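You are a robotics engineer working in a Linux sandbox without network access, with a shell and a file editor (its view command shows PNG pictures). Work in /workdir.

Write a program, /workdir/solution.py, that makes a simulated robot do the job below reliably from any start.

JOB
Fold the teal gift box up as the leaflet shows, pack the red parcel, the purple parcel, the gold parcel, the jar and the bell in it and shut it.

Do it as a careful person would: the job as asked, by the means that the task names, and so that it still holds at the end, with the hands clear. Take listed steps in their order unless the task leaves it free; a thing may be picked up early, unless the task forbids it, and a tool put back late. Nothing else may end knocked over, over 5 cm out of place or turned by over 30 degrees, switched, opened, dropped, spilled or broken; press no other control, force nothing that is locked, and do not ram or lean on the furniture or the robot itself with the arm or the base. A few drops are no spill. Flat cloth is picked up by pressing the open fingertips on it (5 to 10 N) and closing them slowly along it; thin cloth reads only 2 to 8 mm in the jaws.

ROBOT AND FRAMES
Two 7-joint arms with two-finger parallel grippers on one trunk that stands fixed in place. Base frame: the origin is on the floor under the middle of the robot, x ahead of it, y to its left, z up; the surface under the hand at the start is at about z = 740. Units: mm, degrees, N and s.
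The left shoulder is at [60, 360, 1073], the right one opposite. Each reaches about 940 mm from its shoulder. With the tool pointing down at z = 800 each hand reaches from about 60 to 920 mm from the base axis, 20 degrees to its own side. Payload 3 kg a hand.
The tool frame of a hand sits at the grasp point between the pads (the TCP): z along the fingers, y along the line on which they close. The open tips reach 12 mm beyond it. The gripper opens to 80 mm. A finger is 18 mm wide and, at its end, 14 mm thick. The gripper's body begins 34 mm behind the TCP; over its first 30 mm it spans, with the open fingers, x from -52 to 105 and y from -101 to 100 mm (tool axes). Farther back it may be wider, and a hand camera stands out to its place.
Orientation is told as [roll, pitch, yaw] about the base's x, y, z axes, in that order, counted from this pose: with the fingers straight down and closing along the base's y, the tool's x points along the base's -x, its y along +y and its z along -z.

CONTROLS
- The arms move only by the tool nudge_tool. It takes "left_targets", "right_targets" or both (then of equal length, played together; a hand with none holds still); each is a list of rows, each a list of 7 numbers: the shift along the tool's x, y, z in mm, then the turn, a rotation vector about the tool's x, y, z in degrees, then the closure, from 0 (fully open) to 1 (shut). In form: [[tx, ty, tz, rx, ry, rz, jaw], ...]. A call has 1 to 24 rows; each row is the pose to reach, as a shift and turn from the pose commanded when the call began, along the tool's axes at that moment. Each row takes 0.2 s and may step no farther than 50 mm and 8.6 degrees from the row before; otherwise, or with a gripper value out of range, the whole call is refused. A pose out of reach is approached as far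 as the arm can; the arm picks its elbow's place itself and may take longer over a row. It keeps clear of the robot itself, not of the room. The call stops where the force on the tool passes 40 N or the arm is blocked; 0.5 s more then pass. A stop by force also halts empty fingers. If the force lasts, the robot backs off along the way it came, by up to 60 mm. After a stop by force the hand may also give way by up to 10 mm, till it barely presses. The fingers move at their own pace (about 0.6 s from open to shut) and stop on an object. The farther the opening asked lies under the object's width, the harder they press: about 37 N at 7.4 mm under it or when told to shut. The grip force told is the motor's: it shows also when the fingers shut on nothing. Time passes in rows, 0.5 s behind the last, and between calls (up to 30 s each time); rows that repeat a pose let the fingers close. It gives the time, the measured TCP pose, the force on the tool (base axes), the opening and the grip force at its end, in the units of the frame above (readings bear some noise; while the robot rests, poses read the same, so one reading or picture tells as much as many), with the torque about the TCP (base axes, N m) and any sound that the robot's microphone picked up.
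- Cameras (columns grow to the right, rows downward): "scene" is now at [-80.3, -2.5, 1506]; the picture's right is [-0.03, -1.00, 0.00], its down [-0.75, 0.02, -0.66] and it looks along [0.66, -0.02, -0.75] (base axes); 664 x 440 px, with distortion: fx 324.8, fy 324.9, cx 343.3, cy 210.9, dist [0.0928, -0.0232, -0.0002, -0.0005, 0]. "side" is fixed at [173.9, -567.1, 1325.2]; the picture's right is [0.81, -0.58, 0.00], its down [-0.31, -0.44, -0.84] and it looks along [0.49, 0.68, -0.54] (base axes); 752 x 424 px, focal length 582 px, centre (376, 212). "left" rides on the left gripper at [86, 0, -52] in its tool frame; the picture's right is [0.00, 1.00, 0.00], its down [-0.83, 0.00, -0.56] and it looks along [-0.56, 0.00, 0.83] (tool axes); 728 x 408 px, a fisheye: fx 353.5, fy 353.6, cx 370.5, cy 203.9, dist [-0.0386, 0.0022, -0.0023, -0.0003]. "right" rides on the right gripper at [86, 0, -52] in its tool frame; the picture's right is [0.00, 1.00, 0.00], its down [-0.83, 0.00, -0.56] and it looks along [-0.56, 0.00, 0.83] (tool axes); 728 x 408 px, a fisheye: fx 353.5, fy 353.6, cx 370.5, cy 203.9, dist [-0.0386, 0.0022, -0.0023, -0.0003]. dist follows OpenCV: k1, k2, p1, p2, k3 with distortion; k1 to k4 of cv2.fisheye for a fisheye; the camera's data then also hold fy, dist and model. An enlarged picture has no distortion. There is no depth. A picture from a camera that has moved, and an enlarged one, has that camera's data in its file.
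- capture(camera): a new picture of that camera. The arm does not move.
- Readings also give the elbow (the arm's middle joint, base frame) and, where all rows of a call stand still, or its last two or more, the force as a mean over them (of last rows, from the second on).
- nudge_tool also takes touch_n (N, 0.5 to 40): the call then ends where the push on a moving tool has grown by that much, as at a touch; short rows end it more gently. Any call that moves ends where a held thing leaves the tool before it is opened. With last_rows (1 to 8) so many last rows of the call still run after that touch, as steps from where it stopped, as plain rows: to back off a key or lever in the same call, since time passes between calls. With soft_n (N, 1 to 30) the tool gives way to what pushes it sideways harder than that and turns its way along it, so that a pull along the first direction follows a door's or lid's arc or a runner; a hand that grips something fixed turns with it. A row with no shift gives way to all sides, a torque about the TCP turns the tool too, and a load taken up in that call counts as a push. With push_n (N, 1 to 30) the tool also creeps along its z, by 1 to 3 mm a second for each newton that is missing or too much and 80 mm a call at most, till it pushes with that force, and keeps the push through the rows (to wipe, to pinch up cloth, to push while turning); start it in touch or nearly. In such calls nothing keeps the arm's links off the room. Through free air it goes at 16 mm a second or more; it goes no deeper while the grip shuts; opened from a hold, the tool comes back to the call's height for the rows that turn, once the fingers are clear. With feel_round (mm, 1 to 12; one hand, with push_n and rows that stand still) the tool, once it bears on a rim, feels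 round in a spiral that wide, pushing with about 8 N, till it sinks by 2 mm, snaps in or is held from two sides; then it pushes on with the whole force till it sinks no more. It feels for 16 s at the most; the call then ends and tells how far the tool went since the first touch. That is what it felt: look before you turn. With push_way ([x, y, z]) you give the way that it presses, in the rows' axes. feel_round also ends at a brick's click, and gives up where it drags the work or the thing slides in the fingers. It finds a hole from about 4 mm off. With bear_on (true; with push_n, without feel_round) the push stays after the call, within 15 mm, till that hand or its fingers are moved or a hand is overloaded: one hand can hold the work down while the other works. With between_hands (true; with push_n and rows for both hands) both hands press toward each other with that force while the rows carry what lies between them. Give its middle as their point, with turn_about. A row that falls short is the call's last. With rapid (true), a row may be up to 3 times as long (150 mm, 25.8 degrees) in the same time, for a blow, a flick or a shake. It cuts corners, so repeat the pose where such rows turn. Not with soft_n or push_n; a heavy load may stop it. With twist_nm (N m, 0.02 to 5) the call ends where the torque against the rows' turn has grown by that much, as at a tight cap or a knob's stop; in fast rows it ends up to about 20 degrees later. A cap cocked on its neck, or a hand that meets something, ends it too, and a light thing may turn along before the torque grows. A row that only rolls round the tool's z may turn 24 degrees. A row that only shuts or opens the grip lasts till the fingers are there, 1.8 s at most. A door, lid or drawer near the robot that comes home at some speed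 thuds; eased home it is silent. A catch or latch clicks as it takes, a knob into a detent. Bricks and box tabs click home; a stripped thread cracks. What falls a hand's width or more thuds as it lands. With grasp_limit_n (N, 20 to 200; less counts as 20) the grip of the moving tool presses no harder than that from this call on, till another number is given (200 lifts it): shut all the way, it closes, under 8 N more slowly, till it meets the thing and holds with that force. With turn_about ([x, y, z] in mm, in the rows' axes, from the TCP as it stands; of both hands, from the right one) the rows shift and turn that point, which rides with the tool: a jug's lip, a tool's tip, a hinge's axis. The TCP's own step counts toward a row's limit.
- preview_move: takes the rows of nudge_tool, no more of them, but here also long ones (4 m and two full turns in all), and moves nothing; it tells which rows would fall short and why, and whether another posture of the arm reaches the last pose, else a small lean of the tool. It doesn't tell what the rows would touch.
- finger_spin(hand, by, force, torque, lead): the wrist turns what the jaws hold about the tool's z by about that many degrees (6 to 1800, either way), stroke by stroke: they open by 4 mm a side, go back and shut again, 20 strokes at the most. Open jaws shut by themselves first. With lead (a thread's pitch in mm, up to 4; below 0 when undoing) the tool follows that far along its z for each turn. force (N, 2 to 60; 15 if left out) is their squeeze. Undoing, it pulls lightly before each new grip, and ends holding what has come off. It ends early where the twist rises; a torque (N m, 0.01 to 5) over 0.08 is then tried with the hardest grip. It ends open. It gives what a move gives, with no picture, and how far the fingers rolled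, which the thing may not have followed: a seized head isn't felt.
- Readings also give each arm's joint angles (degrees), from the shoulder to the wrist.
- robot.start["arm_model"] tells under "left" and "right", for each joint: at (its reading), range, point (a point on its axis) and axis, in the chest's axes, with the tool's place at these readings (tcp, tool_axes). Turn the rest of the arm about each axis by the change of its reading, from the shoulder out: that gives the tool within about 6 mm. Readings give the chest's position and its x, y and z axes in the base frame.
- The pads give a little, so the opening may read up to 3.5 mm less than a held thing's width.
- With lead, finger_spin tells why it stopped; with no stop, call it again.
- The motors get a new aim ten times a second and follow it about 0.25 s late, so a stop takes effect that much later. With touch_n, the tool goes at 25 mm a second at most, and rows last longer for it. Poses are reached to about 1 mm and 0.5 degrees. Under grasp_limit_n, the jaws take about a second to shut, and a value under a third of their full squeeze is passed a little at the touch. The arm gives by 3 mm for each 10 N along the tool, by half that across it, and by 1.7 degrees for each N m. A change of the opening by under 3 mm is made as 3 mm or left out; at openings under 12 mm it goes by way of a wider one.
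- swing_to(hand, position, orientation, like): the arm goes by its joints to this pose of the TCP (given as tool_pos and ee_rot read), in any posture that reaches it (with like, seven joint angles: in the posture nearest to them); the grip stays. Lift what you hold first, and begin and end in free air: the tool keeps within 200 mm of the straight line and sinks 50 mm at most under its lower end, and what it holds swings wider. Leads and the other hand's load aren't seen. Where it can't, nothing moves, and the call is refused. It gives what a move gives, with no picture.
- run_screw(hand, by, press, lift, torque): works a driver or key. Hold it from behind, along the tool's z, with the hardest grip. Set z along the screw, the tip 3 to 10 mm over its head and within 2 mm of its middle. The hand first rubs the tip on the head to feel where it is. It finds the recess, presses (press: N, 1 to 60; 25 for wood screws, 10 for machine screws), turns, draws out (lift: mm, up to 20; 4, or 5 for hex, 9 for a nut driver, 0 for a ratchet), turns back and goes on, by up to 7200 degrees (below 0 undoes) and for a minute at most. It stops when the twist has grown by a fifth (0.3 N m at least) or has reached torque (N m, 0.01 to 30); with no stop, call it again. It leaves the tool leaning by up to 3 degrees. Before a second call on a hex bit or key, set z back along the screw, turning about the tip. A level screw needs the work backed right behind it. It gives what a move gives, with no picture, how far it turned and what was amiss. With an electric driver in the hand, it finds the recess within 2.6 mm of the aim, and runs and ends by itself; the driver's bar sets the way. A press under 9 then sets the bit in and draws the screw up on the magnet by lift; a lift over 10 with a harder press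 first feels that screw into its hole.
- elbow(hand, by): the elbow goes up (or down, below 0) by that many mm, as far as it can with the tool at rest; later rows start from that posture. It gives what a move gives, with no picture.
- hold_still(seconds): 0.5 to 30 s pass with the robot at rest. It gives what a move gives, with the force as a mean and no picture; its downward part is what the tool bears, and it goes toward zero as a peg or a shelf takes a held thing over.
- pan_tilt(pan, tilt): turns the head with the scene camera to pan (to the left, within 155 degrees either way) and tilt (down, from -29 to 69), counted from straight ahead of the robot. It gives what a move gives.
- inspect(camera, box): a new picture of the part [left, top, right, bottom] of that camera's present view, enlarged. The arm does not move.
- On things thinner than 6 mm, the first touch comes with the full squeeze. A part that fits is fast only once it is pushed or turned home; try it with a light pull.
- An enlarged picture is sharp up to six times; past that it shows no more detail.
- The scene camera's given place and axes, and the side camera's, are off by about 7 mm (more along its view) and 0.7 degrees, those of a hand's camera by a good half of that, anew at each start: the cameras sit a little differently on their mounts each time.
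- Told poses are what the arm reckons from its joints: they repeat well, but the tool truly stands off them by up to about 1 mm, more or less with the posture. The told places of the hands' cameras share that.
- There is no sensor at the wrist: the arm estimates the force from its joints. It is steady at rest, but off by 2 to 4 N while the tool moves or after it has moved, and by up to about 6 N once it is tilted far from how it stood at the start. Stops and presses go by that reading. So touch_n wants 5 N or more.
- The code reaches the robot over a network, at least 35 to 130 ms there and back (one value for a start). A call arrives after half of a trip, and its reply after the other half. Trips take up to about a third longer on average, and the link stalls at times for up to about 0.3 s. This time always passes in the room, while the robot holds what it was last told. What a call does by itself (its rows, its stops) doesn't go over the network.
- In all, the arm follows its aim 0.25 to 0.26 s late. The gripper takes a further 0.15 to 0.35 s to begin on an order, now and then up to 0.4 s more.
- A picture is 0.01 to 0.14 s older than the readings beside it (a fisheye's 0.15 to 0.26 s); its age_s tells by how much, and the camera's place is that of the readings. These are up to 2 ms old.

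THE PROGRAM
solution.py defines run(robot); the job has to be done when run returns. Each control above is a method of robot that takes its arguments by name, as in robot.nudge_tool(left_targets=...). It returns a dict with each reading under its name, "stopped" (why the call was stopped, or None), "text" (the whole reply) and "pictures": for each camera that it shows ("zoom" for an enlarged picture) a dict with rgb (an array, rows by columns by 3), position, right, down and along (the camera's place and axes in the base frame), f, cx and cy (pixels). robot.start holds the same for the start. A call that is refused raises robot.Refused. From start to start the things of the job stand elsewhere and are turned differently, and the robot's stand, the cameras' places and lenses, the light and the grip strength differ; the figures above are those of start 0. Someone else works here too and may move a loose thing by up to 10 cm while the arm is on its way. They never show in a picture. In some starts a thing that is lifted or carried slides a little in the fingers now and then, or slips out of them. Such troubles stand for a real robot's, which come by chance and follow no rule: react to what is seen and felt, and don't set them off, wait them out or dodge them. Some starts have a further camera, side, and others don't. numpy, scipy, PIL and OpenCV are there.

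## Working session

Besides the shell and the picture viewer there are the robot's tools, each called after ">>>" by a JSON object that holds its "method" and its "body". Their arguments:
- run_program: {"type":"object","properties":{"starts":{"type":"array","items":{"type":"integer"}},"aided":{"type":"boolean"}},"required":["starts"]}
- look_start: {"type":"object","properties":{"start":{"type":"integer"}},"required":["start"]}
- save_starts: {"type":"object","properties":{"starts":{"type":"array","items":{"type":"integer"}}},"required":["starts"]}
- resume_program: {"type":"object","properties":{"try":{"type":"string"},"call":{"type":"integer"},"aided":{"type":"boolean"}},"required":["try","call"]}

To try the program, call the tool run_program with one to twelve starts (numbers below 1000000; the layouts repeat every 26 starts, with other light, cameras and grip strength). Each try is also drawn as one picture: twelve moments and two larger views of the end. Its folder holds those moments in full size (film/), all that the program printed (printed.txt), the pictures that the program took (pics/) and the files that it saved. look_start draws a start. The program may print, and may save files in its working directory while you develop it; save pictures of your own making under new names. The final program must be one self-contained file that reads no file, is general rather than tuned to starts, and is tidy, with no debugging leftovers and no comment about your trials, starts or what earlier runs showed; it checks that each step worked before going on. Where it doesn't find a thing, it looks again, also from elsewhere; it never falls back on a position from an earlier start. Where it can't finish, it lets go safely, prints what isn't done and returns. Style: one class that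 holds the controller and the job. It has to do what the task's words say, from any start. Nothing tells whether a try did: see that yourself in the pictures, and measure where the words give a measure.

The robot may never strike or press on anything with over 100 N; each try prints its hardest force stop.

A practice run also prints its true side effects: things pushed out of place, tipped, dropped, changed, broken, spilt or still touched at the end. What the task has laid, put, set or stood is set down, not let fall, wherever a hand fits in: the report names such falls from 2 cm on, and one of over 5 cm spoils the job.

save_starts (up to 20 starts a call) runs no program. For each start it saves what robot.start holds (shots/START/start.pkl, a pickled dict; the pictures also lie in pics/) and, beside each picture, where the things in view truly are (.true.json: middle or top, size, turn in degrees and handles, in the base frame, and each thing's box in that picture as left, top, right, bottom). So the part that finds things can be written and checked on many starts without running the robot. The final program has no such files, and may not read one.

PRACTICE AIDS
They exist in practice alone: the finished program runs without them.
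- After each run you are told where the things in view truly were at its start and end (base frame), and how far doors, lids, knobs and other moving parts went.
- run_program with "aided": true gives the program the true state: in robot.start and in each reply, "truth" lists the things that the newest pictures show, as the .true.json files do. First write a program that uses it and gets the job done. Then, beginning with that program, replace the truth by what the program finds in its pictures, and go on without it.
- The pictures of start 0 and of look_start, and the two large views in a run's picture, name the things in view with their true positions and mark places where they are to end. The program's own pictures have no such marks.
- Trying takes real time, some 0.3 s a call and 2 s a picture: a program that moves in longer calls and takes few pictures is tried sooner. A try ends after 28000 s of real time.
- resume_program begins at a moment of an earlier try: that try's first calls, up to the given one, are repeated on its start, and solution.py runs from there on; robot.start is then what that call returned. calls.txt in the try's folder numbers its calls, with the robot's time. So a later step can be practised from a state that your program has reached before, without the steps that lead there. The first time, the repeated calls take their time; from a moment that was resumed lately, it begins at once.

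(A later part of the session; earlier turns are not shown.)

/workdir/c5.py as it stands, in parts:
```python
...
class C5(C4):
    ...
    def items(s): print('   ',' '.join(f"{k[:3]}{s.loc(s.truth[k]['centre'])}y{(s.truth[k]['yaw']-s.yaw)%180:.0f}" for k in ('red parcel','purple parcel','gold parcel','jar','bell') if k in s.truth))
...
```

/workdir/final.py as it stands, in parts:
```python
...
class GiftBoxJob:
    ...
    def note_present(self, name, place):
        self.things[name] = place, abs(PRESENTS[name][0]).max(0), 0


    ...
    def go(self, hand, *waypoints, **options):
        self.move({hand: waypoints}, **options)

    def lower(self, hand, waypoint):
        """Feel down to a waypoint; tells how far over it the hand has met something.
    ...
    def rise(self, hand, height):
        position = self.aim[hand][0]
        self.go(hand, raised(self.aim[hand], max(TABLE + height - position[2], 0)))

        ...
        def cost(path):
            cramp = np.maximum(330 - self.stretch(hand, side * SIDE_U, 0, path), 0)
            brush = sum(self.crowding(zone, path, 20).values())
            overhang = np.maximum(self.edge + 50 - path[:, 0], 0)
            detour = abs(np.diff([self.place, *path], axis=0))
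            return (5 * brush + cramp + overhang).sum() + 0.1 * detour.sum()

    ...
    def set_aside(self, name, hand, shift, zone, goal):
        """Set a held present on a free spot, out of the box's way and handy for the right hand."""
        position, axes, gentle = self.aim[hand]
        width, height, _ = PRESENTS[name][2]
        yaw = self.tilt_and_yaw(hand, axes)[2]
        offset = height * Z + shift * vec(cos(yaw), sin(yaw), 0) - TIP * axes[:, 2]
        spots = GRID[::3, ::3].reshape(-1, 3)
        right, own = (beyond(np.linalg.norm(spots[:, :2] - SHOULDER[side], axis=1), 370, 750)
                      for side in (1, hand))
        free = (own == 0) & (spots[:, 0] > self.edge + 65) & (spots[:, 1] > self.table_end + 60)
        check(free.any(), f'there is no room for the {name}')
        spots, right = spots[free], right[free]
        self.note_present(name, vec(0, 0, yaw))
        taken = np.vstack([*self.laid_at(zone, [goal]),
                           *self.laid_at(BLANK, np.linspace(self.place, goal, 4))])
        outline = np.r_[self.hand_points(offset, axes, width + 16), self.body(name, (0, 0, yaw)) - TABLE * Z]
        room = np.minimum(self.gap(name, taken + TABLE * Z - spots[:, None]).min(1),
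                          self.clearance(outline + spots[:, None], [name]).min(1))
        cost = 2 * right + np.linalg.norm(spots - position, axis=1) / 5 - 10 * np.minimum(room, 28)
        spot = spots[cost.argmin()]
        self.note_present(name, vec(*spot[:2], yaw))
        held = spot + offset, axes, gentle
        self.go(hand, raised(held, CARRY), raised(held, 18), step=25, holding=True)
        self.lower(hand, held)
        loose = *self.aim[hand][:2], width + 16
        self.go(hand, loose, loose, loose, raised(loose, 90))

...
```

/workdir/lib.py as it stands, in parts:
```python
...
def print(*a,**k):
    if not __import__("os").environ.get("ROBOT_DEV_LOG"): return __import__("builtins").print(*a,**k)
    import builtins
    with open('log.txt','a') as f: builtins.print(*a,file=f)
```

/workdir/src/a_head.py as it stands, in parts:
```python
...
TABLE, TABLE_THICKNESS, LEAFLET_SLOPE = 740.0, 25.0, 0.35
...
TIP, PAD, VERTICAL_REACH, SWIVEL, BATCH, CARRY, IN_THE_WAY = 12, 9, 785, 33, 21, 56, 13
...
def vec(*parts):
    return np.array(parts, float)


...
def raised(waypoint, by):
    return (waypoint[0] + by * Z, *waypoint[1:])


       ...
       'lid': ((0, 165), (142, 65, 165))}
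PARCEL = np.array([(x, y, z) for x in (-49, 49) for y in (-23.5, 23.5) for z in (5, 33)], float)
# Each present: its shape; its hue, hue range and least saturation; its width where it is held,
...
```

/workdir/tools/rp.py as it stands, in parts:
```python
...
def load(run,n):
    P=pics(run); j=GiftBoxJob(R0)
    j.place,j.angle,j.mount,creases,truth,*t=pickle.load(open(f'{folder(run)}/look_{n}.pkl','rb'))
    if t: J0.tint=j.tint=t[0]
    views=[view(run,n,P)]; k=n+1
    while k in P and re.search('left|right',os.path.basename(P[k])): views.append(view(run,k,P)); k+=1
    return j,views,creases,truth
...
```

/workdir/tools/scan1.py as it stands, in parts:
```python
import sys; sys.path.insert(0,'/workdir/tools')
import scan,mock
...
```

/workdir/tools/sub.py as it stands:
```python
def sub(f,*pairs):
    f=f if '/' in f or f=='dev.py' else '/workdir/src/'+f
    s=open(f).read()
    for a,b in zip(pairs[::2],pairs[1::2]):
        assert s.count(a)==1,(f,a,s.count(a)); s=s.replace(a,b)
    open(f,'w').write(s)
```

```bash
cd /workdir && cat src/e_move.py src/f_find.py src/f_place.py && python - <<'E'
import pickle,glob,re,numpy as np
np.set_printoptions(precision=0,suppress=True)
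fs=sorted(glob.glob('runs/077_start1/state_*.pkl'),key=lambda f:int(re.findall(r'\d+',f)[-1]))
print([int(re.findall(r'\d+',f)[-1]) for f in fs])
for f in fs:
    n=int(re.findall(r'\d+',f)[-1])
    if 230<n<300:
        d=pickle.load(open(f,'rb')); print(n,d['place'],{k:v[0] for k,v in d['things'].items() if k in('red parcel','purple parcel','gold parcel','jar','bell')})
E
```

```text
    # ------------------------------------------------------------------ moving

    def reading(self, hand, name):
        return np.array(self.state[f'{HAND[hand]}_{name}'], float)

    def opening(self, hand):
        return float(self.reading(hand, 'gripper_width'))

    def squeeze(self, hand):
        return float(self.reading(hand, 'grip_force'))

    def measured(self, hand):
        axes = Rotation.from_euler('xyz', self.reading(hand, 'ee_rot'), degrees=True).as_matrix()
        return self.reading(hand, 'tool_pos'), axes @ DOWN, self.opening(hand)

    def at(self, point, axes, opening, way=U, reach=0, up=0):
        """The waypoint that brings a point of the hand to a point in the box frame.

        The hand's point lies `up` above the fingertips and `reach` from their middle, along
        whichever of the tool's x and y lies nearer to `way`.
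        """
        along = way @ axes[:, :2]
        index = abs(along).argmax()
        offset = np.sign(along[index]) * reach * axes[:, index] + (TIP - up) * axes[:, 2]
        box = turn(Z, self.place[2])
        return vec(*self.place[:2], TABLE) + box @ (point - offset), box @ axes, opening

    @staticmethod
    def tilt_and_yaw(hand, axes):
        """Tool axes as a tilt and a yaw, the yaw counted within that wrist's range."""
        axis = np.cross(axes[:, 2], Z)
        size = np.linalg.norm(axis)
        tilt = axis / max(size, 1e-9) * np.degrees(np.arctan2(size, -axes[2, 2]))
        level = turn(tilt, -1) @ axes @ DOWN
        least = 65 * hand - 175
        yaw = np.degrees(np.arctan2(level[1, 0], level[0, 0]))
        return vec(*tilt[:2], (yaw - least) % 360 + least)

    def between(self, hand, start, end, count):
        """Even steps from one waypoint to another; the jaws get their order at once."""
        ends = [np.r_[position, self.tilt_and_yaw(hand, axes)] for position, axes, _ in (start, end)]
        return [(part[:3], turn((*part[3:5], 0), 1) @ tool(part[5]), end[2])
                for part in np.linspace(*ends, count + 1)]

    def rows(self, ways, step, swing):
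        """The hands' ways, cut into rows that are short enough and played together."""
        rows = {hand: [self.aim[hand]] for hand in ways}
        for ends in zip(*ways.values()):
            count = 1
            for hand, end in zip(ways, ends):
                turns = Rotation.from_matrix([axes for _, axes, _ in
                                              self.between(hand, rows[hand][-1], end, 8)])
                rate = 8 * np.degrees((turns[:-1].inv() * turns[1:]).magnitude().max())
                length = np.linalg.norm(end[0] - rows[hand][-1][0])
                count = max(count, int(max(rate / swing, length / step) + 0.999))
            for hand, end in zip(ways, ends):
                rows[hand] += self.between(hand, rows[hand][-1], end, count)[1:]
        return {hand: row[1:] for hand, row in rows.items()}

    def nudge(self, rows, **options):
        targets = {}
        for hand, row in rows.items():
            origin, frame, _ = self.aim[hand]
            targets[f'{HAND[hand]}_targets'] = [
                np.r_[(position - origin) @ frame,
                      Rotation.from_matrix(frame.T @ axes).as_rotvec(degrees=True),
                      np.clip(1 - opening / 80, 0, 1)].tolist() for position, axes, opening in row]
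        self.state = self.robot.nudge_tool(**targets, **options)
        self.clicks += self.state['text'].count('click')
        self.strength = max(self.strength, *map(self.squeeze, HAND))
        halted = self.state['stopped'] or 'short by' in self.state['text']
        for hand, row in rows.items():
            self.aim[hand] = (*self.measured(hand)[:2], row[-1][2]) if halted else row[-1]

    def move(self, ways, step=40, swing=8.2, holding=False, **options):
        """Take each hand through its waypoints, all at the same pace.

        A stop is a trouble, unless card that was only being pushed has slid off the fingers.
        """
        rows = self.rows(ways, step, swing)
        while any(rows.values()):
            batch = {hand: row[:BATCH] for hand, row in rows.items()}
            self.nudge(batch, **options)
            stop, done = self.state['stopped'], BATCH
            if stop:
                check('left the tool' in stop and not holding, stop)
                done = max(int(re.search(r'\d+|$', stop).group() or 1) - 1, 1)
            else:
                check(all(np.linalg.norm(self.aim[hand][0] - row[-1][0]) < 15
                          for hand, row in batch.items()), 'a pose is out of reach')
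            rows = self.rows({hand: row[done:] for hand, row in rows.items()}, step, swing + 0.2)

    def go(self, hand, *waypoints, **options):
        self.move({hand: waypoints}, **options)

    def lower(self, hand, waypoint):
        """Feel down to a waypoint; tells how far over it the hand has met something.

        The force reading wavers in motion, so a touch counts only if it comes twice at one height.
        """
        met = np.inf
        while True:
            self.nudge(self.rows({hand: [waypoint]}, 3, 8), touch_n=9)
            over, stop = self.aim[hand][0][2] - waypoint[0][2], self.state['stopped']
            check('left the tool' not in (stop or ''), stop)
            if not stop or over < 1 or met - over < 2:
                return max(over, 0)
            met = over

    def wait(self, seconds):
        self.state = self.robot.hold_still(seconds=seconds)

    def rise(self, hand, height):
        position = self.aim[hand][0]
        self.go(hand, raised(self.aim[hand], max(TABLE + height - position[2], 0)))

    def set_elbow(self, hand, swivel=0):
        """Stand an elbow upright or swing it outward by an angle, while the hand stays."""
        position, axes, _ = self.aim[hand]
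        arm, joints = self.arms[hand], self.reading(hand, 'joint angles')

        def misfit(angles):
            frame, shift, points = np.eye(3), vec(*self.state['chest position']), []
            for point, axis, change in zip(arm['point'], arm['axis'], angles - arm['at']):
                points.append(frame @ point + shift)
                frame = frame @ turn(axis, change)
                shift = points[-1] - frame @ point
            line = unit(points[4] - points[0])
            aside = turn(line, hand * swivel) @ unit(np.cross(line, Z))
            return np.r_[frame @ arm['tcp'] + shift - position, (points[3] - points[0]) @ aside / 5,
                         200 * (frame @ np.transpose(arm['tool_axes']) - axes).ravel()]

        way = position[:2] - SHOULDER[hand]
        heading = hand * np.degrees(np.arctan2(way[1], way[0]))
        seed = vec(heading - 1.6 * swivel, 10 + swivel, 2 * swivel, joints[3], -swivel, 55, 0)
        seed[6] = min(range(-200, 120, 20), key=lambda roll: abs(misfit(np.r_[seed[:6], roll])).sum())
        like = least_squares(misfit, seed, bounds=np.transpose(arm['range']), max_nfev=25).x
        if abs(like - joints).max() > 12:
            orientation = Rotation.from_matrix(axes @ DOWN).as_euler('xyz', degrees=True)
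            self.state = self.robot.swing_to(hand=HAND[hand], position=position.tolist(),
                                             orientation=orientation.tolist(), like=like.tolist())

    def park(self, *hands):
        """Take hands up and out of the head camera's view of the table."""
        self.move({hand: [raised(self.aim[hand], max(TABLE + 240 - self.aim[hand][0][2], 0)),
                          (PARKED[hand], tool(0), 80)] for hand in hands})
        for hand in hands:
            self.set_elbow(hand)

    def back_off(self, *hands):
        """Loosen the grips and draw the hands out of the work."""
        for hand in hands:
            position, axes, opening = self.measured(hand)
            if position[2] < TABLE + 280:
                loose = position + 2 * Z, axes, min(opening + 8, 80)
                self.aim[hand] = position, axes, opening
                drawn = (position - 45 * axes[:, 2] + 25 * Z, *loose[1:])
                self.nudge(self.rows({hand: [loose] * 3 + [drawn, raised(drawn, 50)]}, 20, 8))
                self.aim[hand] = self.measured(hand)

    def attempt(self, step, *arguments):
        """Run a step; if it goes wrong, say so and back off."""
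        try:
            step(*arguments)
        except (RuntimeError, self.robot.Refused) as trouble:
            print(f'{step.__name__}: {trouble}')
            self.back_off(*HAND)
            return False
        return True

    # ------------------------------------------------------------------ finding the box

    def views(self):
        """The box enlarged by the head camera, and seen by the hands that are near it."""
        views = [self.take('scene', np.vstack(self.panels(self.place)))]
        return views + [self.take(HAND[hand]) for hand in HAND if np.linalg.norm(
            self.aim[hand][0] - vec(*self.place[:2], TABLE)) < 480]

    def find_blank(self):
        """Search the whole table for the flat blank."""
        self.overview = self.balance('scene')
        teal = self.sample(self.overview, self.overview['teal'], GRID)[..., 1] > 0.33
        teal = cv2.morphologyEx(np.uint8(teal), cv2.MORPH_OPEN, np.ones((5, 5), np.uint8))
        check(teal.sum() * CELL ** 2 > 8000, 'the box is not in sight')
        self.place = np.median(GRID[teal > 0], 0) * (1, 1, 0)
        self.place = self.search_box(self.overview, *(self.around(90, range(yaw, yaw + 90, 15))
                                                      for yaw in (-135, -45, 45, 135)))

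    def around(self, distance, turns):
        shifts = range(-distance, distance + 1, 30)
        return [self.place + (x, y, yaw) for x in shifts for y in shifts for yaw in turns]

    def match_box(self, views, creases):
        """Fit the place, then each crease within its range; tells the share of edges found."""
        self.fit(views, [], (16, 12, 8, 5), ignored=creases)
        for name, (low, high) in creases.items():
            def support(angle):
                frames = self.frames(self.place, {**self.angle, name: angle})
                gaps = np.concatenate([self.offsets(view, *self.edges(view, frames)[1:], 3)
                                       for view in views])
                return np.nansum(1 - (gaps / 3) ** 2) - abs(angle - self.angle[name]) / 20

            self.angle[name] = max(np.linspace(low, high, int((high - low) / 4) + 1), key=support)
        found, expected = self.fit(views, list(creases), (5, 4, 3, 3))
        return found / max(expected, 100)

    def distance(self, place):
        """How far the box is from a place, a degree counting as 3 mm."""
        return np.linalg.norm((self.place - place) * (1, 1, 3))

    def look(self, creases=None):
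        """Measure the box's place and some creases anew; tells how far the box has moved."""
        before, angle = self.place, dict(self.angle)
        fits = [(self.match_box(self.views(), creases or {}), self.place, self.angle)]
        if fits[0][0] < 0.45:
            self.place, self.angle, self.overview = before, angle, self.take('scene')
            self.place = self.search_box(self.overview, self.around(120, range(-36, 37, 12)))
            if self.distance(fits[0][1]) > 12:
                fits.append((self.match_box(self.views(), creases or {}), self.place, self.angle))
        share, self.place, self.angle = max(fits, key=lambda fit: fit[0])
        check(share > 0.15, 'the box is not seen well')
        return self.distance(before)

    def confirm(self):
        """Look once more, just before a touch, that the box is still where it was measured."""
        before = self.place
        check(self.look() < 9, 'the box has been moved')
        self.place = before

    def shift_box(self, along):
        self.place = self.place + along * vec(cos(self.place[2]), sin(self.place[2]), 0)

    def station(self, ways, swivel=0):
        """Bring hands to rest at waypoints, and set their elbows."""
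        self.move({hand: [waypoint] * 2 for hand, waypoint in ways.items()})
        for hand in ways:
            self.set_elbow(hand, swivel)

    def hover(self, ways, creases=None, swivel=0):
        """Bring hands to waypoints over the box, and measure it from there."""
        self.station(ways, swivel)
        check(self.look(creases) < 35, 'the box has been moved')

    @staticmethod
    def reachable(hand, point):
        """The nearest point at which that hand can point down with ease."""
        way = point[:2] - SHOULDER[hand]
        return vec(*SHOULDER[hand] + unit(way) * np.clip(np.linalg.norm(way), 350, 750), point[2])

    def calibrate(self):
        """Find the flat blank, and from its edges how the three cameras sit on their mounts."""
        self.park(*HAND)
        self.find_blank()
        middle = np.vstack(self.panels(self.place)).mean(0) + 260 * Z
        views = self.views()[:1]
        self.go(-1, *[(self.reachable(-1, middle), tool(20, 20), 80)] * 2)
        views.append(self.balance('left'))
        self.move({hand: [(self.reachable(hand, middle + shift), tool(yaw, lean), 80)] * 2
                   for hand, shift, yaw, lean in ((-1, vec(45, 130, 0), -110, 0),
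                                                  (1, vec(-30, -270, 0), 80, -8))})
        views += [self.take('left'), self.balance('right')]
        for error in self.mount.values():
            error[:] = 0
        self.fit(views, [], (24, 18, 12, 8, 6, 4, 3, 3), mounts=True)
        for view in views:
            gaps = self.offsets(view, *self.edges(view, self.frames(self.place, self.angle))[1:], 3)
            check((abs(gaps) < 1.5).mean() > 0.38, 'the views of the box disagree')
        check(all(abs(error / (22, 22, 40, 2.5, 2.5, 2.5)).max() < 1
                  for error in self.mount.values()), 'the box has moved meanwhile')

    # ------------------------------------------------------------------ placing the box

    @staticmethod
    def laid_at(zone, places):
        """Points of the box frame as they lie in the room, at each place."""
        return np.array([zone @ turn(Z, yaw).T + vec(x, y, TABLE) for x, y, yaw in places])

    def crowding(self, zone, places, margin=14):
        """How far each other thing comes within a margin of a zone of the box, at each place."""
        points = self.laid_at(zone, places)
        return {name: np.maximum(margin - self.gap(name, points).min(1), 0)
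                for name in self.things if name not in [*BOX, *self.packed]}

    @staticmethod
    def stretch(hand, u, v, places):
        """How far a point of the box is from a shoulder, at each place."""
        x, y, yaw = np.transpose(places)
        return np.hypot(x + u * cos(yaw) - v * sin(yaw) - SHOULDER[hand][0],
                        y + u * sin(yaw) + v * cos(yaw) - SHOULDER[hand][1])

    def handiest(self, grips, *places, v=0):
        """Of some pairs of hand and u, the first that is in easy reach at all these places."""
        return min(grips, key=lambda grip: beyond(self.stretch(*grip, v, places), 335, 765).max())

    def best_place(self, zone, depth, ideal, reach):
        """The place that suits a stage best; the box's own one, if that is nearly as good."""
        xs = self.edge + np.arange(depth[0], depth[1] + 1, 5)
        places = np.array([self.place] + [(x, y, -90) for x in xs for y in range(0, 440, 8)])
        cost = (8 * (beyond(places[:, 0] - self.edge, *depth) + beyond(places[:, 2], -94, -86))
                + 0.3 * np.linalg.norm(places[:, :2] - ideal, axis=1))
        for point, span in reach.items():
            cost += 8 * beyond(self.stretch(*point, places), *span)
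        for name, crowding in self.crowding(zone, places).items():
            cost += 10 * np.minimum(crowding, IN_THE_WAY if name in PRESENTS else np.inf)
        best = places[cost.argmin()]
        return self.place if cost[0] < cost.min() + 45 or self.distance(best) < 14 else best

    def path_to(self, goal, hand, side):
        """Places from the box's own to a goal, bowed so as to keep clear of other things."""
        count = int(max(abs(goal[2] - self.place[2]) / 6, self.distance(goal) / 25)) + 2
        share = np.linspace(0, 1, count + 1)[1:, None]
        zone = self.rim[1][self.rim[3]]

        def cost(path):
            cramp = np.maximum(330 - self.stretch(hand, side * SIDE_U, 0, path), 0)
            brush = sum(self.crowding(zone, path, 20).values())
            overhang = np.maximum(self.edge + 50 - path[:, 0], 0)
            detour = abs(np.diff([self.place, *path], axis=0))
            return (5 * brush + cramp + overhang).sum() + 0.1 * detour.sum()

        return min((self.place + (goal - self.place) * share + sin(180 * share) * (dx, dy, 0)
                    for dx in range(-120, 61, 30) for dy in range(-60, 91, 30)), key=cost)

    def drag(self, hand, side, goal):
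        """Hold the blank by a raised side and take it to a place."""
        def pose(out, height, opening):
            return self.at(vec(side * (SIDE_U + out), 0, height), tool(90 * hand), opening)

        angle = self.hover_side(hand, side)
        check(angle > 36, f'the {SIDE[side]} lies too flat')
        middle = SIDE_HEIGHT * cos(angle) / 2 - 4
        self.go(hand, pose(middle, 55, 64))
        self.confirm()
        self.go(hand, pose(middle, 36, 64), pose(middle, 14, 64))
        self.go(hand, *[pose(middle * share, height, 0) for share, height in (
            (0.8, 14), (0.6, 14), (0.4, 17), (0.2, 21), (0, 25), (0, 28))])
        check(1.2 < self.opening(hand) < 7, 'the side is not in the grip')
        waypoints = []
        for self.place in self.path_to(goal, hand, side):
            waypoints.append(pose(0, 31, 0))
        self.go(hand, *waypoints, pose(0, 27, 0), pose(0, 25, 0), step=25, holding=True)
        self.go(hand, pose(0, 25, 40), pose(0, 25, 40), pose(0, 100, 40))
        self.shift_box(-5 * side * (angle < 75))

    def at_front(self, hand, height, opening):
        return self.at(vec(60 * hand, FRONT_V + 3.4, height), tool(90 + 90 * hand, -8), opening)

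    def take_tray(self, hand, height):
        """Grip the tray by its locked front wall, with the fingertips at a height."""
        opening = 21 if self.packed else 30
        self.hover({hand: self.at_front(hand, 110, opening)})
        self.go(hand, self.at_front(hand, 55, opening))
        self.confirm()
        self.go(hand, self.at_front(hand, height + 2, opening), *[self.at_front(hand, height, 0)] * 3)
        check(7 < self.opening(hand) < 12, 'the front wall is not in the grip')

    def slide(self, hand, goal):
        """Hold the tray by its front wall and take it to a place."""
        self.take_tray(hand, 26)
        self.place = goal
        self.go(hand, self.at_front(hand, 27, 0), self.at_front(hand, 26, 0), step=16, swing=3, holding=True)
        self.go(hand, *[self.at_front(hand, height, 21) for height in (25.5, 25.5, 25.5, 85)])

    def settle(self, stage):
        """See where everything stands now, and make the box lie well for a stage."""
        movable = list(PRESENTS)
        for _ in range(9):
            self.park(*HAND)
            sides = {side: name for side, name in SIDE.items() if self.angle[name] > 36}
            self.look({name: (36, 84) for name in sides.values() if self.angle[name] < 80})
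            self.search_presents()
            goal = self.best_place(**stage)
            crowding = self.crowding(stage['zone'], [goal])
            name = next((name for name in movable if crowding.get(name, 0) > IN_THE_WAY), None)
            if not sides or (goal is self.place and not name):
                return
            if name:
                movable.remove(name)
                self.set_aside(name, *self.fetch(name), stage['zone'], goal)
            elif self.clicks:
                hand, _ = self.handiest([(1, 60), (-1, -60)], self.place, goal, v=FRONT_V)
                self.slide(hand, goal)
            else:
                grips = [(way * side, side * SIDE_U) for way in (1, -1) for side in sides]
                hand, u = self.handiest(grips, self.place, goal)
                self.drag(hand, np.sign(u), goal)
        check(False, 'the box does not stay in its place')
[0, 10, 18, 31, 43, 86, 100, 115, 129, 168, 208, 256, 336, 393, 424, 438, 452, 468, 482, 498, 512, 528, 542, 558, 574]
256 [533. 271. -91.] {'red parcel': array([ 648., -106.,  173.]), 'purple parcel': array([682.,  36.,  95.]), 'gold parcel': array([864.,  -5.,  25.]), 'jar': array([ 766., -117.,   15.]), 'bell': array([548., -72.,   7.])}
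```

```bash
cd /workdir && W=150 ./f 77_1 240 280 | head -70
```

```text
#240 t374 roll_front:1066 R(32 -62 51) F(2 -3 11) w37.4 g0 WT90 IW10 FW91 LB90 BW0 RF105 LS92 RS92 LID-0
#241 t375 roll_front:1066 R(32 -62 52) F(2 -2 15) w37.4 g1 WT90 IW11 FW91 LB90 BW0 RF104 LS92 RS92 LID-0
#242 t376 roll_front:1069 R(32 -62 53) F(-1 -1 4) w37.4 g0 WT88 IW7 FW91 LB90 BW0 RF99 LS92 RS92 LID-0
#243 t377 roll_front:1066 R(32 -61 49) F(1 -2 13) w37.4 g0 WT96 IW13 FW91 LB90 BW0 RF98 LS92 RS92 LID-0
#244 t379 roll_front:1069 R(32 -61 53) F(-2 -0 3) w37.4 g0 WT90 IW7 FW90 LB90 BW0 RF90 LS92 RS92 LID-0
#245 t380 roll_front:1066 R(32 -61 44) F(-1 0 9) w37.4 g0 WT99 IW22 FW91 LB90 BW0 RF90 LS92 RS92 LID-0
#246 t381 roll_front:1066 R(32 -60 40) F(0 2 8) w37.4 g1 WT99 IW30 FW91 LB90 BW0 RF90 LS92 RS92 LID-0
#247 t381 roll_front:1066 R(33 -59 36) F(0 3 6) w37.8 g1 IW35 WT99 FW91 LB90 BW0 RF90 RS92 LS92 LID-0
#248 t383 fold_front:1114 L(-51 79 100) F(-1 -1 -2) w79.9 g0 IW35 WT99 FW91 RF90 LB89 RS92 BW-0 LF90 LS92
#249 t384 fold_front:1115 L(-220 60 142) F(1 -0 1) w79.9 g0 IW35 WT99 FW91 RF90 RS92 LF90 RB90 BW0 LS92
#250 t386 lock_front:1081 R(29 -59 28) F(-0 1 8) w30.2 g2 IW46 FW90 WT99 RF90 RS92 LF90 RB90 LS92 BW0
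#251 t388 lock_front:1082 R(29 -62 29) F(-1 2 3) w18.7 g24 IW76 FW88 WT87 RF90 RS92 LF90 RB90 LS92 BW0
 #251 lock_front:1082 STOP row 3 (right hand): the held thing left the tool
#252 t389 lock_front:1082 R(30 -64 25) F(-1 0 6) w23.4 g2 IW64 FW89 WT95 RF90 RS92 LF90 RB90 LS92 BW0
#253 t391 lock_front:1083 R(30 -69 25) F(-1 -1 6) w9.0 g44 FW90 IW109 WT71 RF90 RS92 LF90 RB89 LS92 BW-0
#254 t392 lock_front:1089 R(30 -70 25) F(0 3 6) w9.4 g18 FW90 IW108 WT73 RF90 RS92 LF90 RB89 LS92 BW-0
#255 t394 lock_front:1092 R(30 -70 24) F(5 -0 23) w9.4 g19 heard: click, click FW90 IW101 WT80 RF90 RS92 LF90 RB89 LS92 BW-0
#256 t395 lock_front:1096 R(30 -70 100) F(-0 1 -1) w30.2 g0 WT80 IW99 FW90 RF90 RS92 LF90 LS92 RB89 LB89
#256 t395 fold_lid 
#257 t400 park:602 L(-261 -39 299) F(-1 -1 0) w79.9 g0 R(694 -45 298) F(-0 1 0) w79.9 g0 LS92 LF90 LB89 WT80
#258 t401 park:602 L(-268 -56 310) F(-1 1 -0) w79.9 g0 R(811 -40 309) F(0 3 0) w79.9 g0 LS92 LF90 LB89 WT80 IW99 FW90
#259 t406 set_elbow:597 L(-269 -56 310) F(-0 -0 0) w79.9 g0 LS92 LF90 LB89 WT80 IW99 FW90
#260 t408 set_elbow:597 R(812 -45 310) F(1 -0 1) w79.9 g0 LS92 LF90 LB89 WT80 IW99 FW90
 #261 look (533 271 -91) d(-1 -1 -1) sh0.54 err(-0.4 -1.3 -0.1) 
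 #263 see red parcel scene off0 (648 -106 173) err (-3 2) -2
 #263 see purple parcel scene off0 (682 36 95) err (0 2) 3
 #263 see gold parcel scene off1 (864 -4 24) err (-3 -0) -4
 #263 see jar scene off1 (768 -117 11) err (5 -0) -8
 #263 see bell scene off0 (548 -72 7) err (3 2) 62
#264 t410 hover_present:1270 R(813 -37 310) F(1 -0 1) w79.9 g0 LS92 LF90 LB89 WT80 IW99 FW90
#265 t414 hover_present:1274 R(233 153 150) F(1 0 0) w79.9 g0 RW0 RB89 RS92 LID-0 BW0 RF90 FL-0 LS92
 #266 see purple parcel right off4 (681 35 91) err (-1 1) -1
#267 t415 pick:1325 R(233 153 64) F(0 2 -0) w72.0 g0 RW0 RB89 RS92 LID-0 BW0 RF90 FL-0
 #268 see purple parcel right off2 (681 36 92) err (-1 2) -0
#269 t418 lower:560 R(234 153 30) F(-0 -0 -0) w72.0 g0 RW0 RB89 RS92 LID-0 BW0 RF90 FL-0
#270 t420 pick:1331 R(234 153 31) F(0 -0 -1) w56.2 g0 RW0 RB89 RS92 LID-0 BW0 RF90 FL-0
#271 t421 pick:1332 R(234 153 32) F(0 -0 -1) w47.9 g16 RW0 RB89 RS92 LID-0 BW0 RF90 FL-0
#272 t422 pick:1334 R(235 153 87) F(0 1 -2) w47.9 g16 RW0 RB89 RS92 LID-0 BW0 RF90 FL-0
#273 t425 set_aside:1372 R(331 18 50) F(-1 0 4) w47.9 g14 RS92 RB89 RF90 RW0 LS92
#274 t427 lower:560 R(331 18 44) F(-1 1 -1) w47.9 g14 RS92 RB89 RF90 RW0 LS92
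 #274 lower:560 STOP row 5 (right hand): the force on the tool changed by as much as was asked
#275 t428 lower:560 R(331 18 43) F(0 1 -0) w47.9 g14 RS92 RB89 RF90 RW0 LS92
 #275 lower:560 STOP row 4 (right hand): the force on the tool changed by as much as was asked
#276 t430 set_aside:1375 R(332 18 133) F(1 1 1) w65.9 g0 RS92 RB89 RF90 RW0 LS92
#277 t435 park:602 L(-268 -58 310) F(-0 -1 -0) w79.9 g0 R(810 -35 313) F(0 0 -0) w79.9 g0 LS92 LF90 LB89 WT80 IW99 FW90
 #278 look (533 272 -91) d(-0 -0 0) sh0.51 err(-0.5 -1.4 -0.1) 
 #280 see red parcel scene off13 (661 -107 173) err (10 1) -2
 #280 see purple parcel scene off31 (559 -62 119) err (15 1) 28
 #280 see gold parcel scene off0 (864 -4 24) err (-3 -0) -4
 #280 see jar scene off0 (767 -117 13) err (4 -0) -6
 #280 see bell scene offinf 
```

```bash
cd /workdir && python - <<'E'
import sys; sys.path.insert(0,'/workdir/tools')
from sub import sub
sub('a_head.py',"""PARCEL = np.array([(x, y, z) for x in (-49, 49) for y in (-23.5, 23.5) for z in (5, 33)], float)""",
"""PARCEL = np.array([(x, y, z) for x in (-49, -24, 0, 24, 49) for y in (-23.5, 0, 23.5)
                   for z in (5, 33)])""")
sub('j_pack.py',"""        spot = spots[cost.argmin()]
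        self.note_present(name, vec(*spot[:2], yaw))
        held = spot + offset, axes, gentle
        self.go(hand, raised(held, CARRY), raised(held, 18), step=25, holding=True)
        self.lower(hand, held)
""","""        for _ in range(4):
            spot = spots[cost.argmin()]
            held = spot + offset, axes, gentle
            self.rise(hand, held[0][2] - TABLE + CARRY)
            self.go(hand, raised(held, CARRY), raised(held, 40), step=25, holding=True)
            if self.lower(hand, held) < 12:
                break
            cost += 1000 * (np.linalg.norm(spots - spot, axis=1) < 70)
        self.note_present(name, vec(*spot[:2], yaw))
""")
E
python tools/build.py && cp final.py solution.py && cat src/g_sides.py | head -90
```

```text
    # ------------------------------------------------------------------ the sides

    def rock(self, hand, side):
        """Give a flat side its first bend: squeeze it from edge to base and tip the hand."""
        def pose(height, span, tip, opening=None):
            return self.at(vec(side * (SIDE_U - 10), 0, height), turn(V, -side * tip) @ tool(90 * hand),
                           opening or span, -side * U, span / 2 + PAD)

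        def tip_height(reach):
            position, axes, _ = self.measured(hand)
            return position[2] + TIP * axes[2, 2] + reach * abs(axes[2, 1]) - TABLE

        self.go(hand, pose(30, 51, -2))
        self.confirm()
        self.go(hand, *[pose(height, 51, -2) for height in (12, 7, 5, 3.5, 2, 0, -2)])
        touch = tip_height(51 / 2 + PAD)
        check(1 < touch < 6.5, 'the fingers do not rest on the blank')
        pressed = touch - 24 / np.clip(self.reading(hand, 'wrist_force')[2] / (touch + 2), 1.8, 3)
        self.go(hand, *[pose(touch + 0.3, span, -2, order)
                        for span, order in ((51, 51), (47.5, 44), (44, 44))])
        self.go(hand, pose(pressed, 44, -2), pose(pressed, 44, -2, 40.8), step=4)
        order = 40.8
        while self.squeeze(hand) < 14 and order > 35:
            order -= 3.2
            self.go(hand, pose(pressed, 44, -2, order))
        check(self.squeeze(hand) > 7, "the side's edge is not between the fingers")
        self.floor[hand] = tip_height(-self.opening(hand) / 2)
        self.go(hand, pose(pressed, self.opening(hand) + 1, 31, order), swing=2.5)
        span, held = self.opening(hand), self.squeeze(hand) > 3
        self.wait(2)
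        self.go(hand, pose(touch, span, 31, order), pose(touch + 2, span + 4, 31, 54),
                pose(touch + 2, 54, 31), pose(touch + 8, 54, 0))
        self.shift_box(-8 * side)
        check(held, "the side's edge has slipped off the finger")

    def prise(self, hand, side):
        """Pinch a slightly bent side by its edge and turn it up."""
        ahead = max(self.angle[SIDE[side]] - 17, 0)

        def pose(out, height, tip, span, opening, share=1.0, reach=0.5):
            bend = turn(V, -side * ahead * share)
            return self.at(side * SIDE_U * U + bend @ vec(side * out, 0, height),
                           bend @ turn(V, -side * tip) @ tool(90 * hand), opening, side * U, span * reach)

        low = self.floor[hand] + 2.2
        self.go(hand, pose(58, low + 30, -10, 54, 54))
        self.confirm()
        self.go(hand, pose(58, low + 10, -10, 54, 54), pose(56, low + 5, -10, 44, 28),
                *[pose(out, low + up, -10, 28, 28)
                  for out, up in ((54, 2), (51, 0.5), (47, 0), (43, 0), (40, 0))])
        self.go(hand, *[pose(40, low, -10, span, 0) for span in (26, 23, 22, 20)])
        self.go(hand, *[pose(out, low + up, tip, span, 0, 1 - up / 30) for out, up, tip, span in (
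            (40, 4, -10, 16), (40, 9, -10, 13), (40, 15, -10, 10), (38, 21, -8, 8), (36, 26, -4, 6),
            (33, 30, 0, 6))], holding=True)
        check(self.opening(hand) > 1, 'the side has slipped out')
        tip = np.clip((self.opening(hand) - 2.6) * 11, 0, 40)
        self.go(hand, pose(18, 41, tip, 5, 0, 0), step=4, swing=4, holding=True)
        self.wait(1)
        self.go(hand, pose(16, 42, tip, 0, 64, 0), pose(20, 44, tip / 2, 0, 64, 0),
                pose(22, 46, 0, 0, 64, 0))
        self.shift_box(18 * side)
        self.angle[SIDE[side]] = 58

    def hover_side(self, hand, side):
        """Bring a hand over a side; tells the side's angle."""
        name = SIDE[side]
        self.hover({hand: self.at(vec(side * 135, 0, 105), tool(90 * hand), 54)},
                   {name: (0, max(self.angle[name] + 10, 72))}, SWIVEL)
        return self.angle[name]

    def lift_side(self, side):
        """Bend a side up far enough to be held; the first one is bent where the blank lies."""
        self.settle(FOLDING)
        hand = min((side, -side), key=lambda hand: beyond(
            self.stretch(hand, side * vec(10, SIDE_U), 0, self.place), 320, 785).max())
        rocked = False
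        for _ in range(6):
            angle = self.hover_side(hand, side)
            if angle > 38:
                return
            if angle > (9 if rocked else 17):
                rocked = False
                self.attempt(self.prise, hand, side)
            else:
                rocked = self.attempt(self.rock, hand, side)
        check(False, f'the {SIDE[side]} does not come up')

    def hold_down(self, hand, u, v, opening=50, depth=7):
        """Press the blank on the table with both fingertips."""
```

>>> {"method": "run_program", "body": {"starts": [23,24,25]}}

```text
start 23: the program ran to its end; ended at 738 s after 510 calls; force stops 0; side effects: none; picture: runs/093_start23/film.png
truly, at the start (base frame, mm): teal gift box middle [633.0, 214.0, 741.0], turned 22.0 degrees; red parcel middle [582.0, -161.0, 757.0], turned -3.0 degrees; teal gift box inside top [632.0, 216.0, 743.0], turned 22.0 degrees; purple parcel middle [603.0, -67.0, 757.0], turned -1.0 degrees; gold parcel middle [734.0, -91.0, 757.0], turned -175.0 degrees; jar middle [815.0, -199.0, 756.0], turned 161.0 degrees; bell middle [481.0, -179.0, 757.0], turned -146.0 degrees; teal gift box left back ear middle [463.0, 249.0, 741.0], turned to 0.0 degrees (shut 90.0, open 0.0); teal gift box left side middle [499.0, 160.0, 741.0], turned to 0.0 degrees (shut 90.0, open 0.0); teal gift box back wall middle [596.0, 304.0, 741.0], turned to -0.0 degrees (shut 90.0, open 0.0); red saddle middle [598.0, -345.0, 760.0], turned -5.0 degrees; teal gift box left lid wing middle [436.0, 341.0, 741.0], turned to 0.0 degrees (shut 90.0, open 0.0); teal gift box lid middle [562.0, 389.0, 741.0], turned to 0.0 degrees (shut 90.0, open 0.0); teal gift box left front ear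 middle [537.0, 68.0, 741.0], turned to -0.0 degrees (shut 90.0, open 0.0); teal gift box front wall middle [669.0, 125.0, 741.0], turned to -0.0 degrees (shut 90.0, open 0.0); yellow seat middle [503.0, -345.0, 751.0], turned 3.0 degrees
truly, at the end (base frame, mm): teal gift box middle [491.0, 190.0, 741.0], turned -89.0 degrees; red parcel middle [493.0, 270.0, 760.0], turned 1.0 degrees; teal gift box inside top [493.0, 190.0, 743.0], turned -89.0 degrees; purple parcel middle [493.0, 220.0, 760.0], turned 0.0 degrees; gold parcel middle [499.0, 119.0, 760.0], turned -179.0 degrees; jar middle [472.0, 170.0, 759.0], turned -161.0 degrees; bell middle [524.0, 171.0, 760.0], turned -119.0 degrees; rattle middle [473.0, 665.0, 780.0], turned -90.0 degrees; red wheel with axle middle [518.0, -470.0, 768.0], turned -69.0 degrees; red wheel with axle middle [598.0, -470.0, 768.0], turned -69.0 degrees; yellow seat middle [503.0, -345.0, 751.0], turned 3.0 degrees; wooden elephant middle [714.0, -452.0, 791.0], turned -86.0 degrees; red saddle middle [598.0, -345.0, 760.0], turned -5.0 degrees; teal gift box left lid wing middle [494.0, 308.0, 769.0], turned to 87.8 degrees (shut 90.0, open 0.0); teal gift box left side middle [490.0, 312.0, 764.0], turned to 90.7 degrees (shut 90.0, open 0.0); silver parcel middle [473.0, 780.0, 757.0], turned -88.0 degrees
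truly, parts that move: teal gift box left back ear turns from 90 (shut) to 0 (open) degrees: 0 at the start, -73.5 to 160.3 on the way, 89.4 at the end; teal gift box left side turns from 90 (shut) to 0 (open) degrees: 0 at the start, 0 to 159.1 on the way, 90.7 at the end; teal gift box back wall turns from 90 (shut) to 0 (open) degrees: -0 at the start, -1.3 to 90.5 on the way, 87.3 at the end; teal gift box left lid wing turns from 90 (shut) to 0 (open) degrees: 0 at the start, 0 to 98.8 on the way, 87.8 at the end; teal gift box lid turns from 90 (shut) to 0 (open) degrees: 0 at the start, -0.1 to 93.3 on the way, 93.3 at the end; teal gift box left front ear turns from 90 (shut) to 0 (open) degrees: -0 at the start, -73.6 to 159.4 on the way, 89.6 at the end; teal gift box front wall turns from 90 (shut) to 0 (open) degrees: -0 at the start, -0.1 to 91.3 on the way, 89.4 at the end; teal gift box lid flap turns from 90 (shut) to 0 (open) degrees: 0 at the start, -2.7 to 115.8 on the way, 86.3 at the end
Done.

start 24: the program ran to its end; ended at 787 s after 577 calls; force stops 1, the hardest at 40 N; side effects: none; picture: runs/093_start24/film.png
truly, at the start (base frame, mm): teal gift box middle [567.0, 182.0, 741.0], turned 1.0 degrees; red parcel middle [500.0, -109.0, 757.0], turned 17.0 degrees; teal gift box inside top [567.0, 184.0, 743.0], turned 1.0 degrees; purple parcel middle [672.0, -56.0, 757.0], turned -176.0 degrees; gold parcel middle [770.0, -175.0, 757.0], turned -176.0 degrees; jar middle [616.0, -144.0, 756.0], turned 100.0 degrees; bell middle [605.0, -213.0, 757.0], turned -113.0 degrees; red saddle middle [598.0, -345.0, 760.0], turned -5.0 degrees; yellow seat middle [503.0, -345.0, 751.0], turned 3.0 degrees;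 teal gift box back wall middle [565.0, 279.0, 741.0], turned to -0.0 degrees (shut 90.0, open 0.0); teal gift box right back ear middle [709.0, 281.0, 741.0], turned to 0.0 degrees (shut 90.0, open 0.0); teal gift box lid middle [564.0, 370.0, 741.0], turned to 0.0 degrees (shut 90.0, open 0.0); teal gift box right lid wing middle [698.0, 375.0, 741.0], turned to 0.0 degrees (shut 90.0, open 0.0); red wheel with axle middle [598.0, -470.0, 768.0], turned -69.0 degrees; red wheel with axle middle [518.0, -470.0, 768.0], turned -69.0 degrees; teal gift box right side middle [711.0, 185.0, 741.0], turned to 0.0 degrees (shut 90.0, open 0.0)
truly, at the end (base frame, mm): teal gift box middle [461.0, 217.0, 741.0], turned -100.0 degrees; red parcel middle [482.0, 292.0, 760.0], turned -9.0 degrees; teal gift box inside top [462.0, 217.0, 743.0], turned -100.0 degrees; purple parcel middle [470.0, 242.0, 760.0], turned 171.0 degrees; gold parcel middle [456.0, 143.0, 760.0], turned 171.0 degrees; jar middle [436.0, 194.0, 759.0], turned 119.0 degrees; bell middle [489.0, 187.0, 760.0], turned -88.0 degrees; rattle middle [473.0, 665.0, 780.0], turned -90.0 degrees; red wheel with axle middle [518.0, -470.0, 768.0], turned -69.0 degrees; teal gift box left lid wing middle [595.0, 324.0, 845.0], turned to 47.1 degrees (shut 90.0, open 0.0); red wheel with axle middle [598.0, -470.0, 768.0], turned -69.0 degrees; teal gift box left side middle [481.0, 337.0, 764.0], turned to 88.7 degrees (shut 90.0, open 0.0); yellow seat middle [503.0, -345.0, 751.0], turned 3.0 degrees; wooden elephant middle [714.0, -452.0, 791.0], turned -86.0 degrees; red saddle middle [598.0, -345.0, 760.0], turned -5.0 degrees; teal gift box left front ear middle [407.0, 321.0, 765.0], turned to 89.7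 degrees (shut 90.0, open 0.0)
truly, parts that move: teal gift box back wall turns from 90 (shut) to 0 (open) degrees: -0 at the start, -1.4 to 75.8 on the way, 42.4 at the end; teal gift box right back ear turns from 90 (shut) to 0 (open) degrees: 0 at the start, -75.6 to 158.8 on the way, 88.6 at the end; teal gift box lid turns from 90 (shut) to 0 (open) degrees: 0 at the start, -0.2 to 62.4 on the way, 32.4 at the end; teal gift box right lid wing turns from 90 (shut) to 0 (open) degrees: 0 at the start, 0 to 103.2 on the way, 57.6 at the end; teal gift box right side turns from 90 (shut) to 0 (open) degrees: 0 at the start, 0 to 159.8 on the way, 91.7 at the end; teal gift box lid flap turns from 90 (shut) to 0 (open) degrees: 0 at the start, -2.3 to 105.7 on the way, 59 at the end; teal gift box left lid wing turns from 90 (shut) to 0 (open) degrees: 0 at the start, 0 to 94.2 on the way, 47.1 at the end; teal gift box front wall turns from 90 (shut) to 0 (open) degrees: -0 at the start, -0.1 to 91.2 on the way, 89.4 at the end
shut: stopped in row 6 (left hand): the force on the tool passed its limit at 40 N (the readings are from after the stop); the commanded pose is now the measured one
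shut: the box is not seen well
shut: the box is not seen well
shut: the box is not seen well
shut: the box is not seen well
shut: the box is not seen well
Not done: shut the box

start 25: the program ran to its end; ended at 752 s after 542 calls; force stops 1, the hardest at 40 N; side effects: none; picture: runs/093_start25/film.png
truly, at the start (base frame, mm): teal gift box middle [573.0, 236.0, 741.0], turned -13.0 degrees; red parcel middle [411.0, -97.0, 757.0], turned 94.0 degrees; teal gift box inside top [574.0, 238.0, 743.0], turned -13.0 degrees; purple parcel middle [515.0, -11.0, 757.0], turned -14.0 degrees; gold parcel middle [564.0, -154.0, 757.0], turned -168.0 degrees; jar middle [398.0, 36.0, 756.0], turned 14.0 degrees; bell middle [708.0, -40.0, 757.0], turned 6.0 degrees; red saddle middle [548.0, -295.0, 760.0], turned -5.0 degrees; teal gift box left side middle [433.0, 268.0, 741.0], turned to 0.0 degrees (shut 90.0, open 0.0); yellow seat middle [453.0, -295.0, 751.0], turned 3.0 degrees; wooden elephant middle [664.0, -402.0, 791.0], turned -86.0 degrees; teal gift box left back ear middle [454.0, 362.0, 741.0], turned to 0.0 degrees (shut 90.0, open 0.0); red wheel with axle middle [548.0, -420.0, 768.0], turned -69.0 degrees; teal gift box left front ear middle [411.0, 172.0, 741.0], turned to -0.0 degrees (shut 90.0, open 0.0); red wheel with axle middle [468.0, -420.0, 768.0], turned -69.0 degrees; teal gift box back wall middle [595.0, 331.0, 741.0], turned to -0.0 degrees (shut 90.0, open 0.0)
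truly, at the end (base frame, mm): teal gift box middle [508.0, 212.0, 741.0], turned -89.0 degrees; red parcel middle [513.0, 290.0, 760.0], turned 0.0 degrees; teal gift box inside top [509.0, 212.0, 743.0], turned -89.0 degrees; purple parcel middle [507.0, 239.0, 760.0], turned 0.0 degrees; gold parcel middle [511.0, 139.0, 760.0], turned -180.0 degrees; jar middle [484.0, 190.0, 759.0], turned 16.0 degrees; bell middle [537.0, 190.0, 760.0], turned 29.0 degrees; red wheel with axle middle [468.0, -420.0, 768.0], turned -69.0 degrees; red wheel with axle middle [548.0, -420.0, 768.0], turned -69.0 degrees; rattle middle [423.0, 715.0, 780.0], turned -90.0 degrees; wooden elephant middle [664.0, -402.0, 791.0], turned -86.0 degrees; teal gift box left lid wing middle [511.0, 330.0, 767.0], turned to 87.8 degrees (shut 90.0, open 0.0); teal gift box left side middle [506.0, 333.0, 764.0], turned to 91.2 degrees (shut 90.0, open 0.0); teal gift box left front ear middle [436.0, 304.0, 763.0], turned to 89.6 degrees (shut 90.0, open 0.0); teal gift box left back ear middle [578.0, 309.0, 763.0], turned to 89.4 degrees (shut 90.0, open 0.0); red saddle middle [548.0, -295.0, 760.0], turned -5.0 degrees
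truly, parts that move: teal gift box left side turns from 90 (shut) to 0 (open) degrees: 0 at the start, 0 to 159.7 on the way, 91.2 at the end; teal gift box left back ear turns from 90 (shut) to 0 (open) degrees: 0 at the start, -75.4 to 161.4 on the way, 89.4 at the end; teal gift box left front ear turns from 90 (shut) to 0 (open) degrees: -0 at the start, -75.4 to 159.2 on the way, 89.6 at the end; teal gift box back wall turns from 90 (shut) to 0 (open) degrees: -0 at the start, -1.4 to 90.5 on the way, 87.3 at the end; teal gift box left lid wing turns from 90 (shut) to 0 (open) degrees: 0 at the start, 0 to 104.3 on the way, 87.8 at the end; teal gift box lid flap turns from 90 (shut) to 0 (open) degrees: 0 at the start, -2.5 to 114.1 on the way, 85.2 at the end; teal gift box lid turns from 90 (shut) to 0 (open) degrees: 0 at the start, -0.2 to 94.5 on the way, 94.5 at the end; teal gift box front wall turns from 90 (shut) to 0 (open) degrees: -0 at the start, -0 to 91.1 on the way, 89.4 at the end
rock: the side's edge has slipped off the finger
rock: the side's edge is not between the fingers
Done.
```

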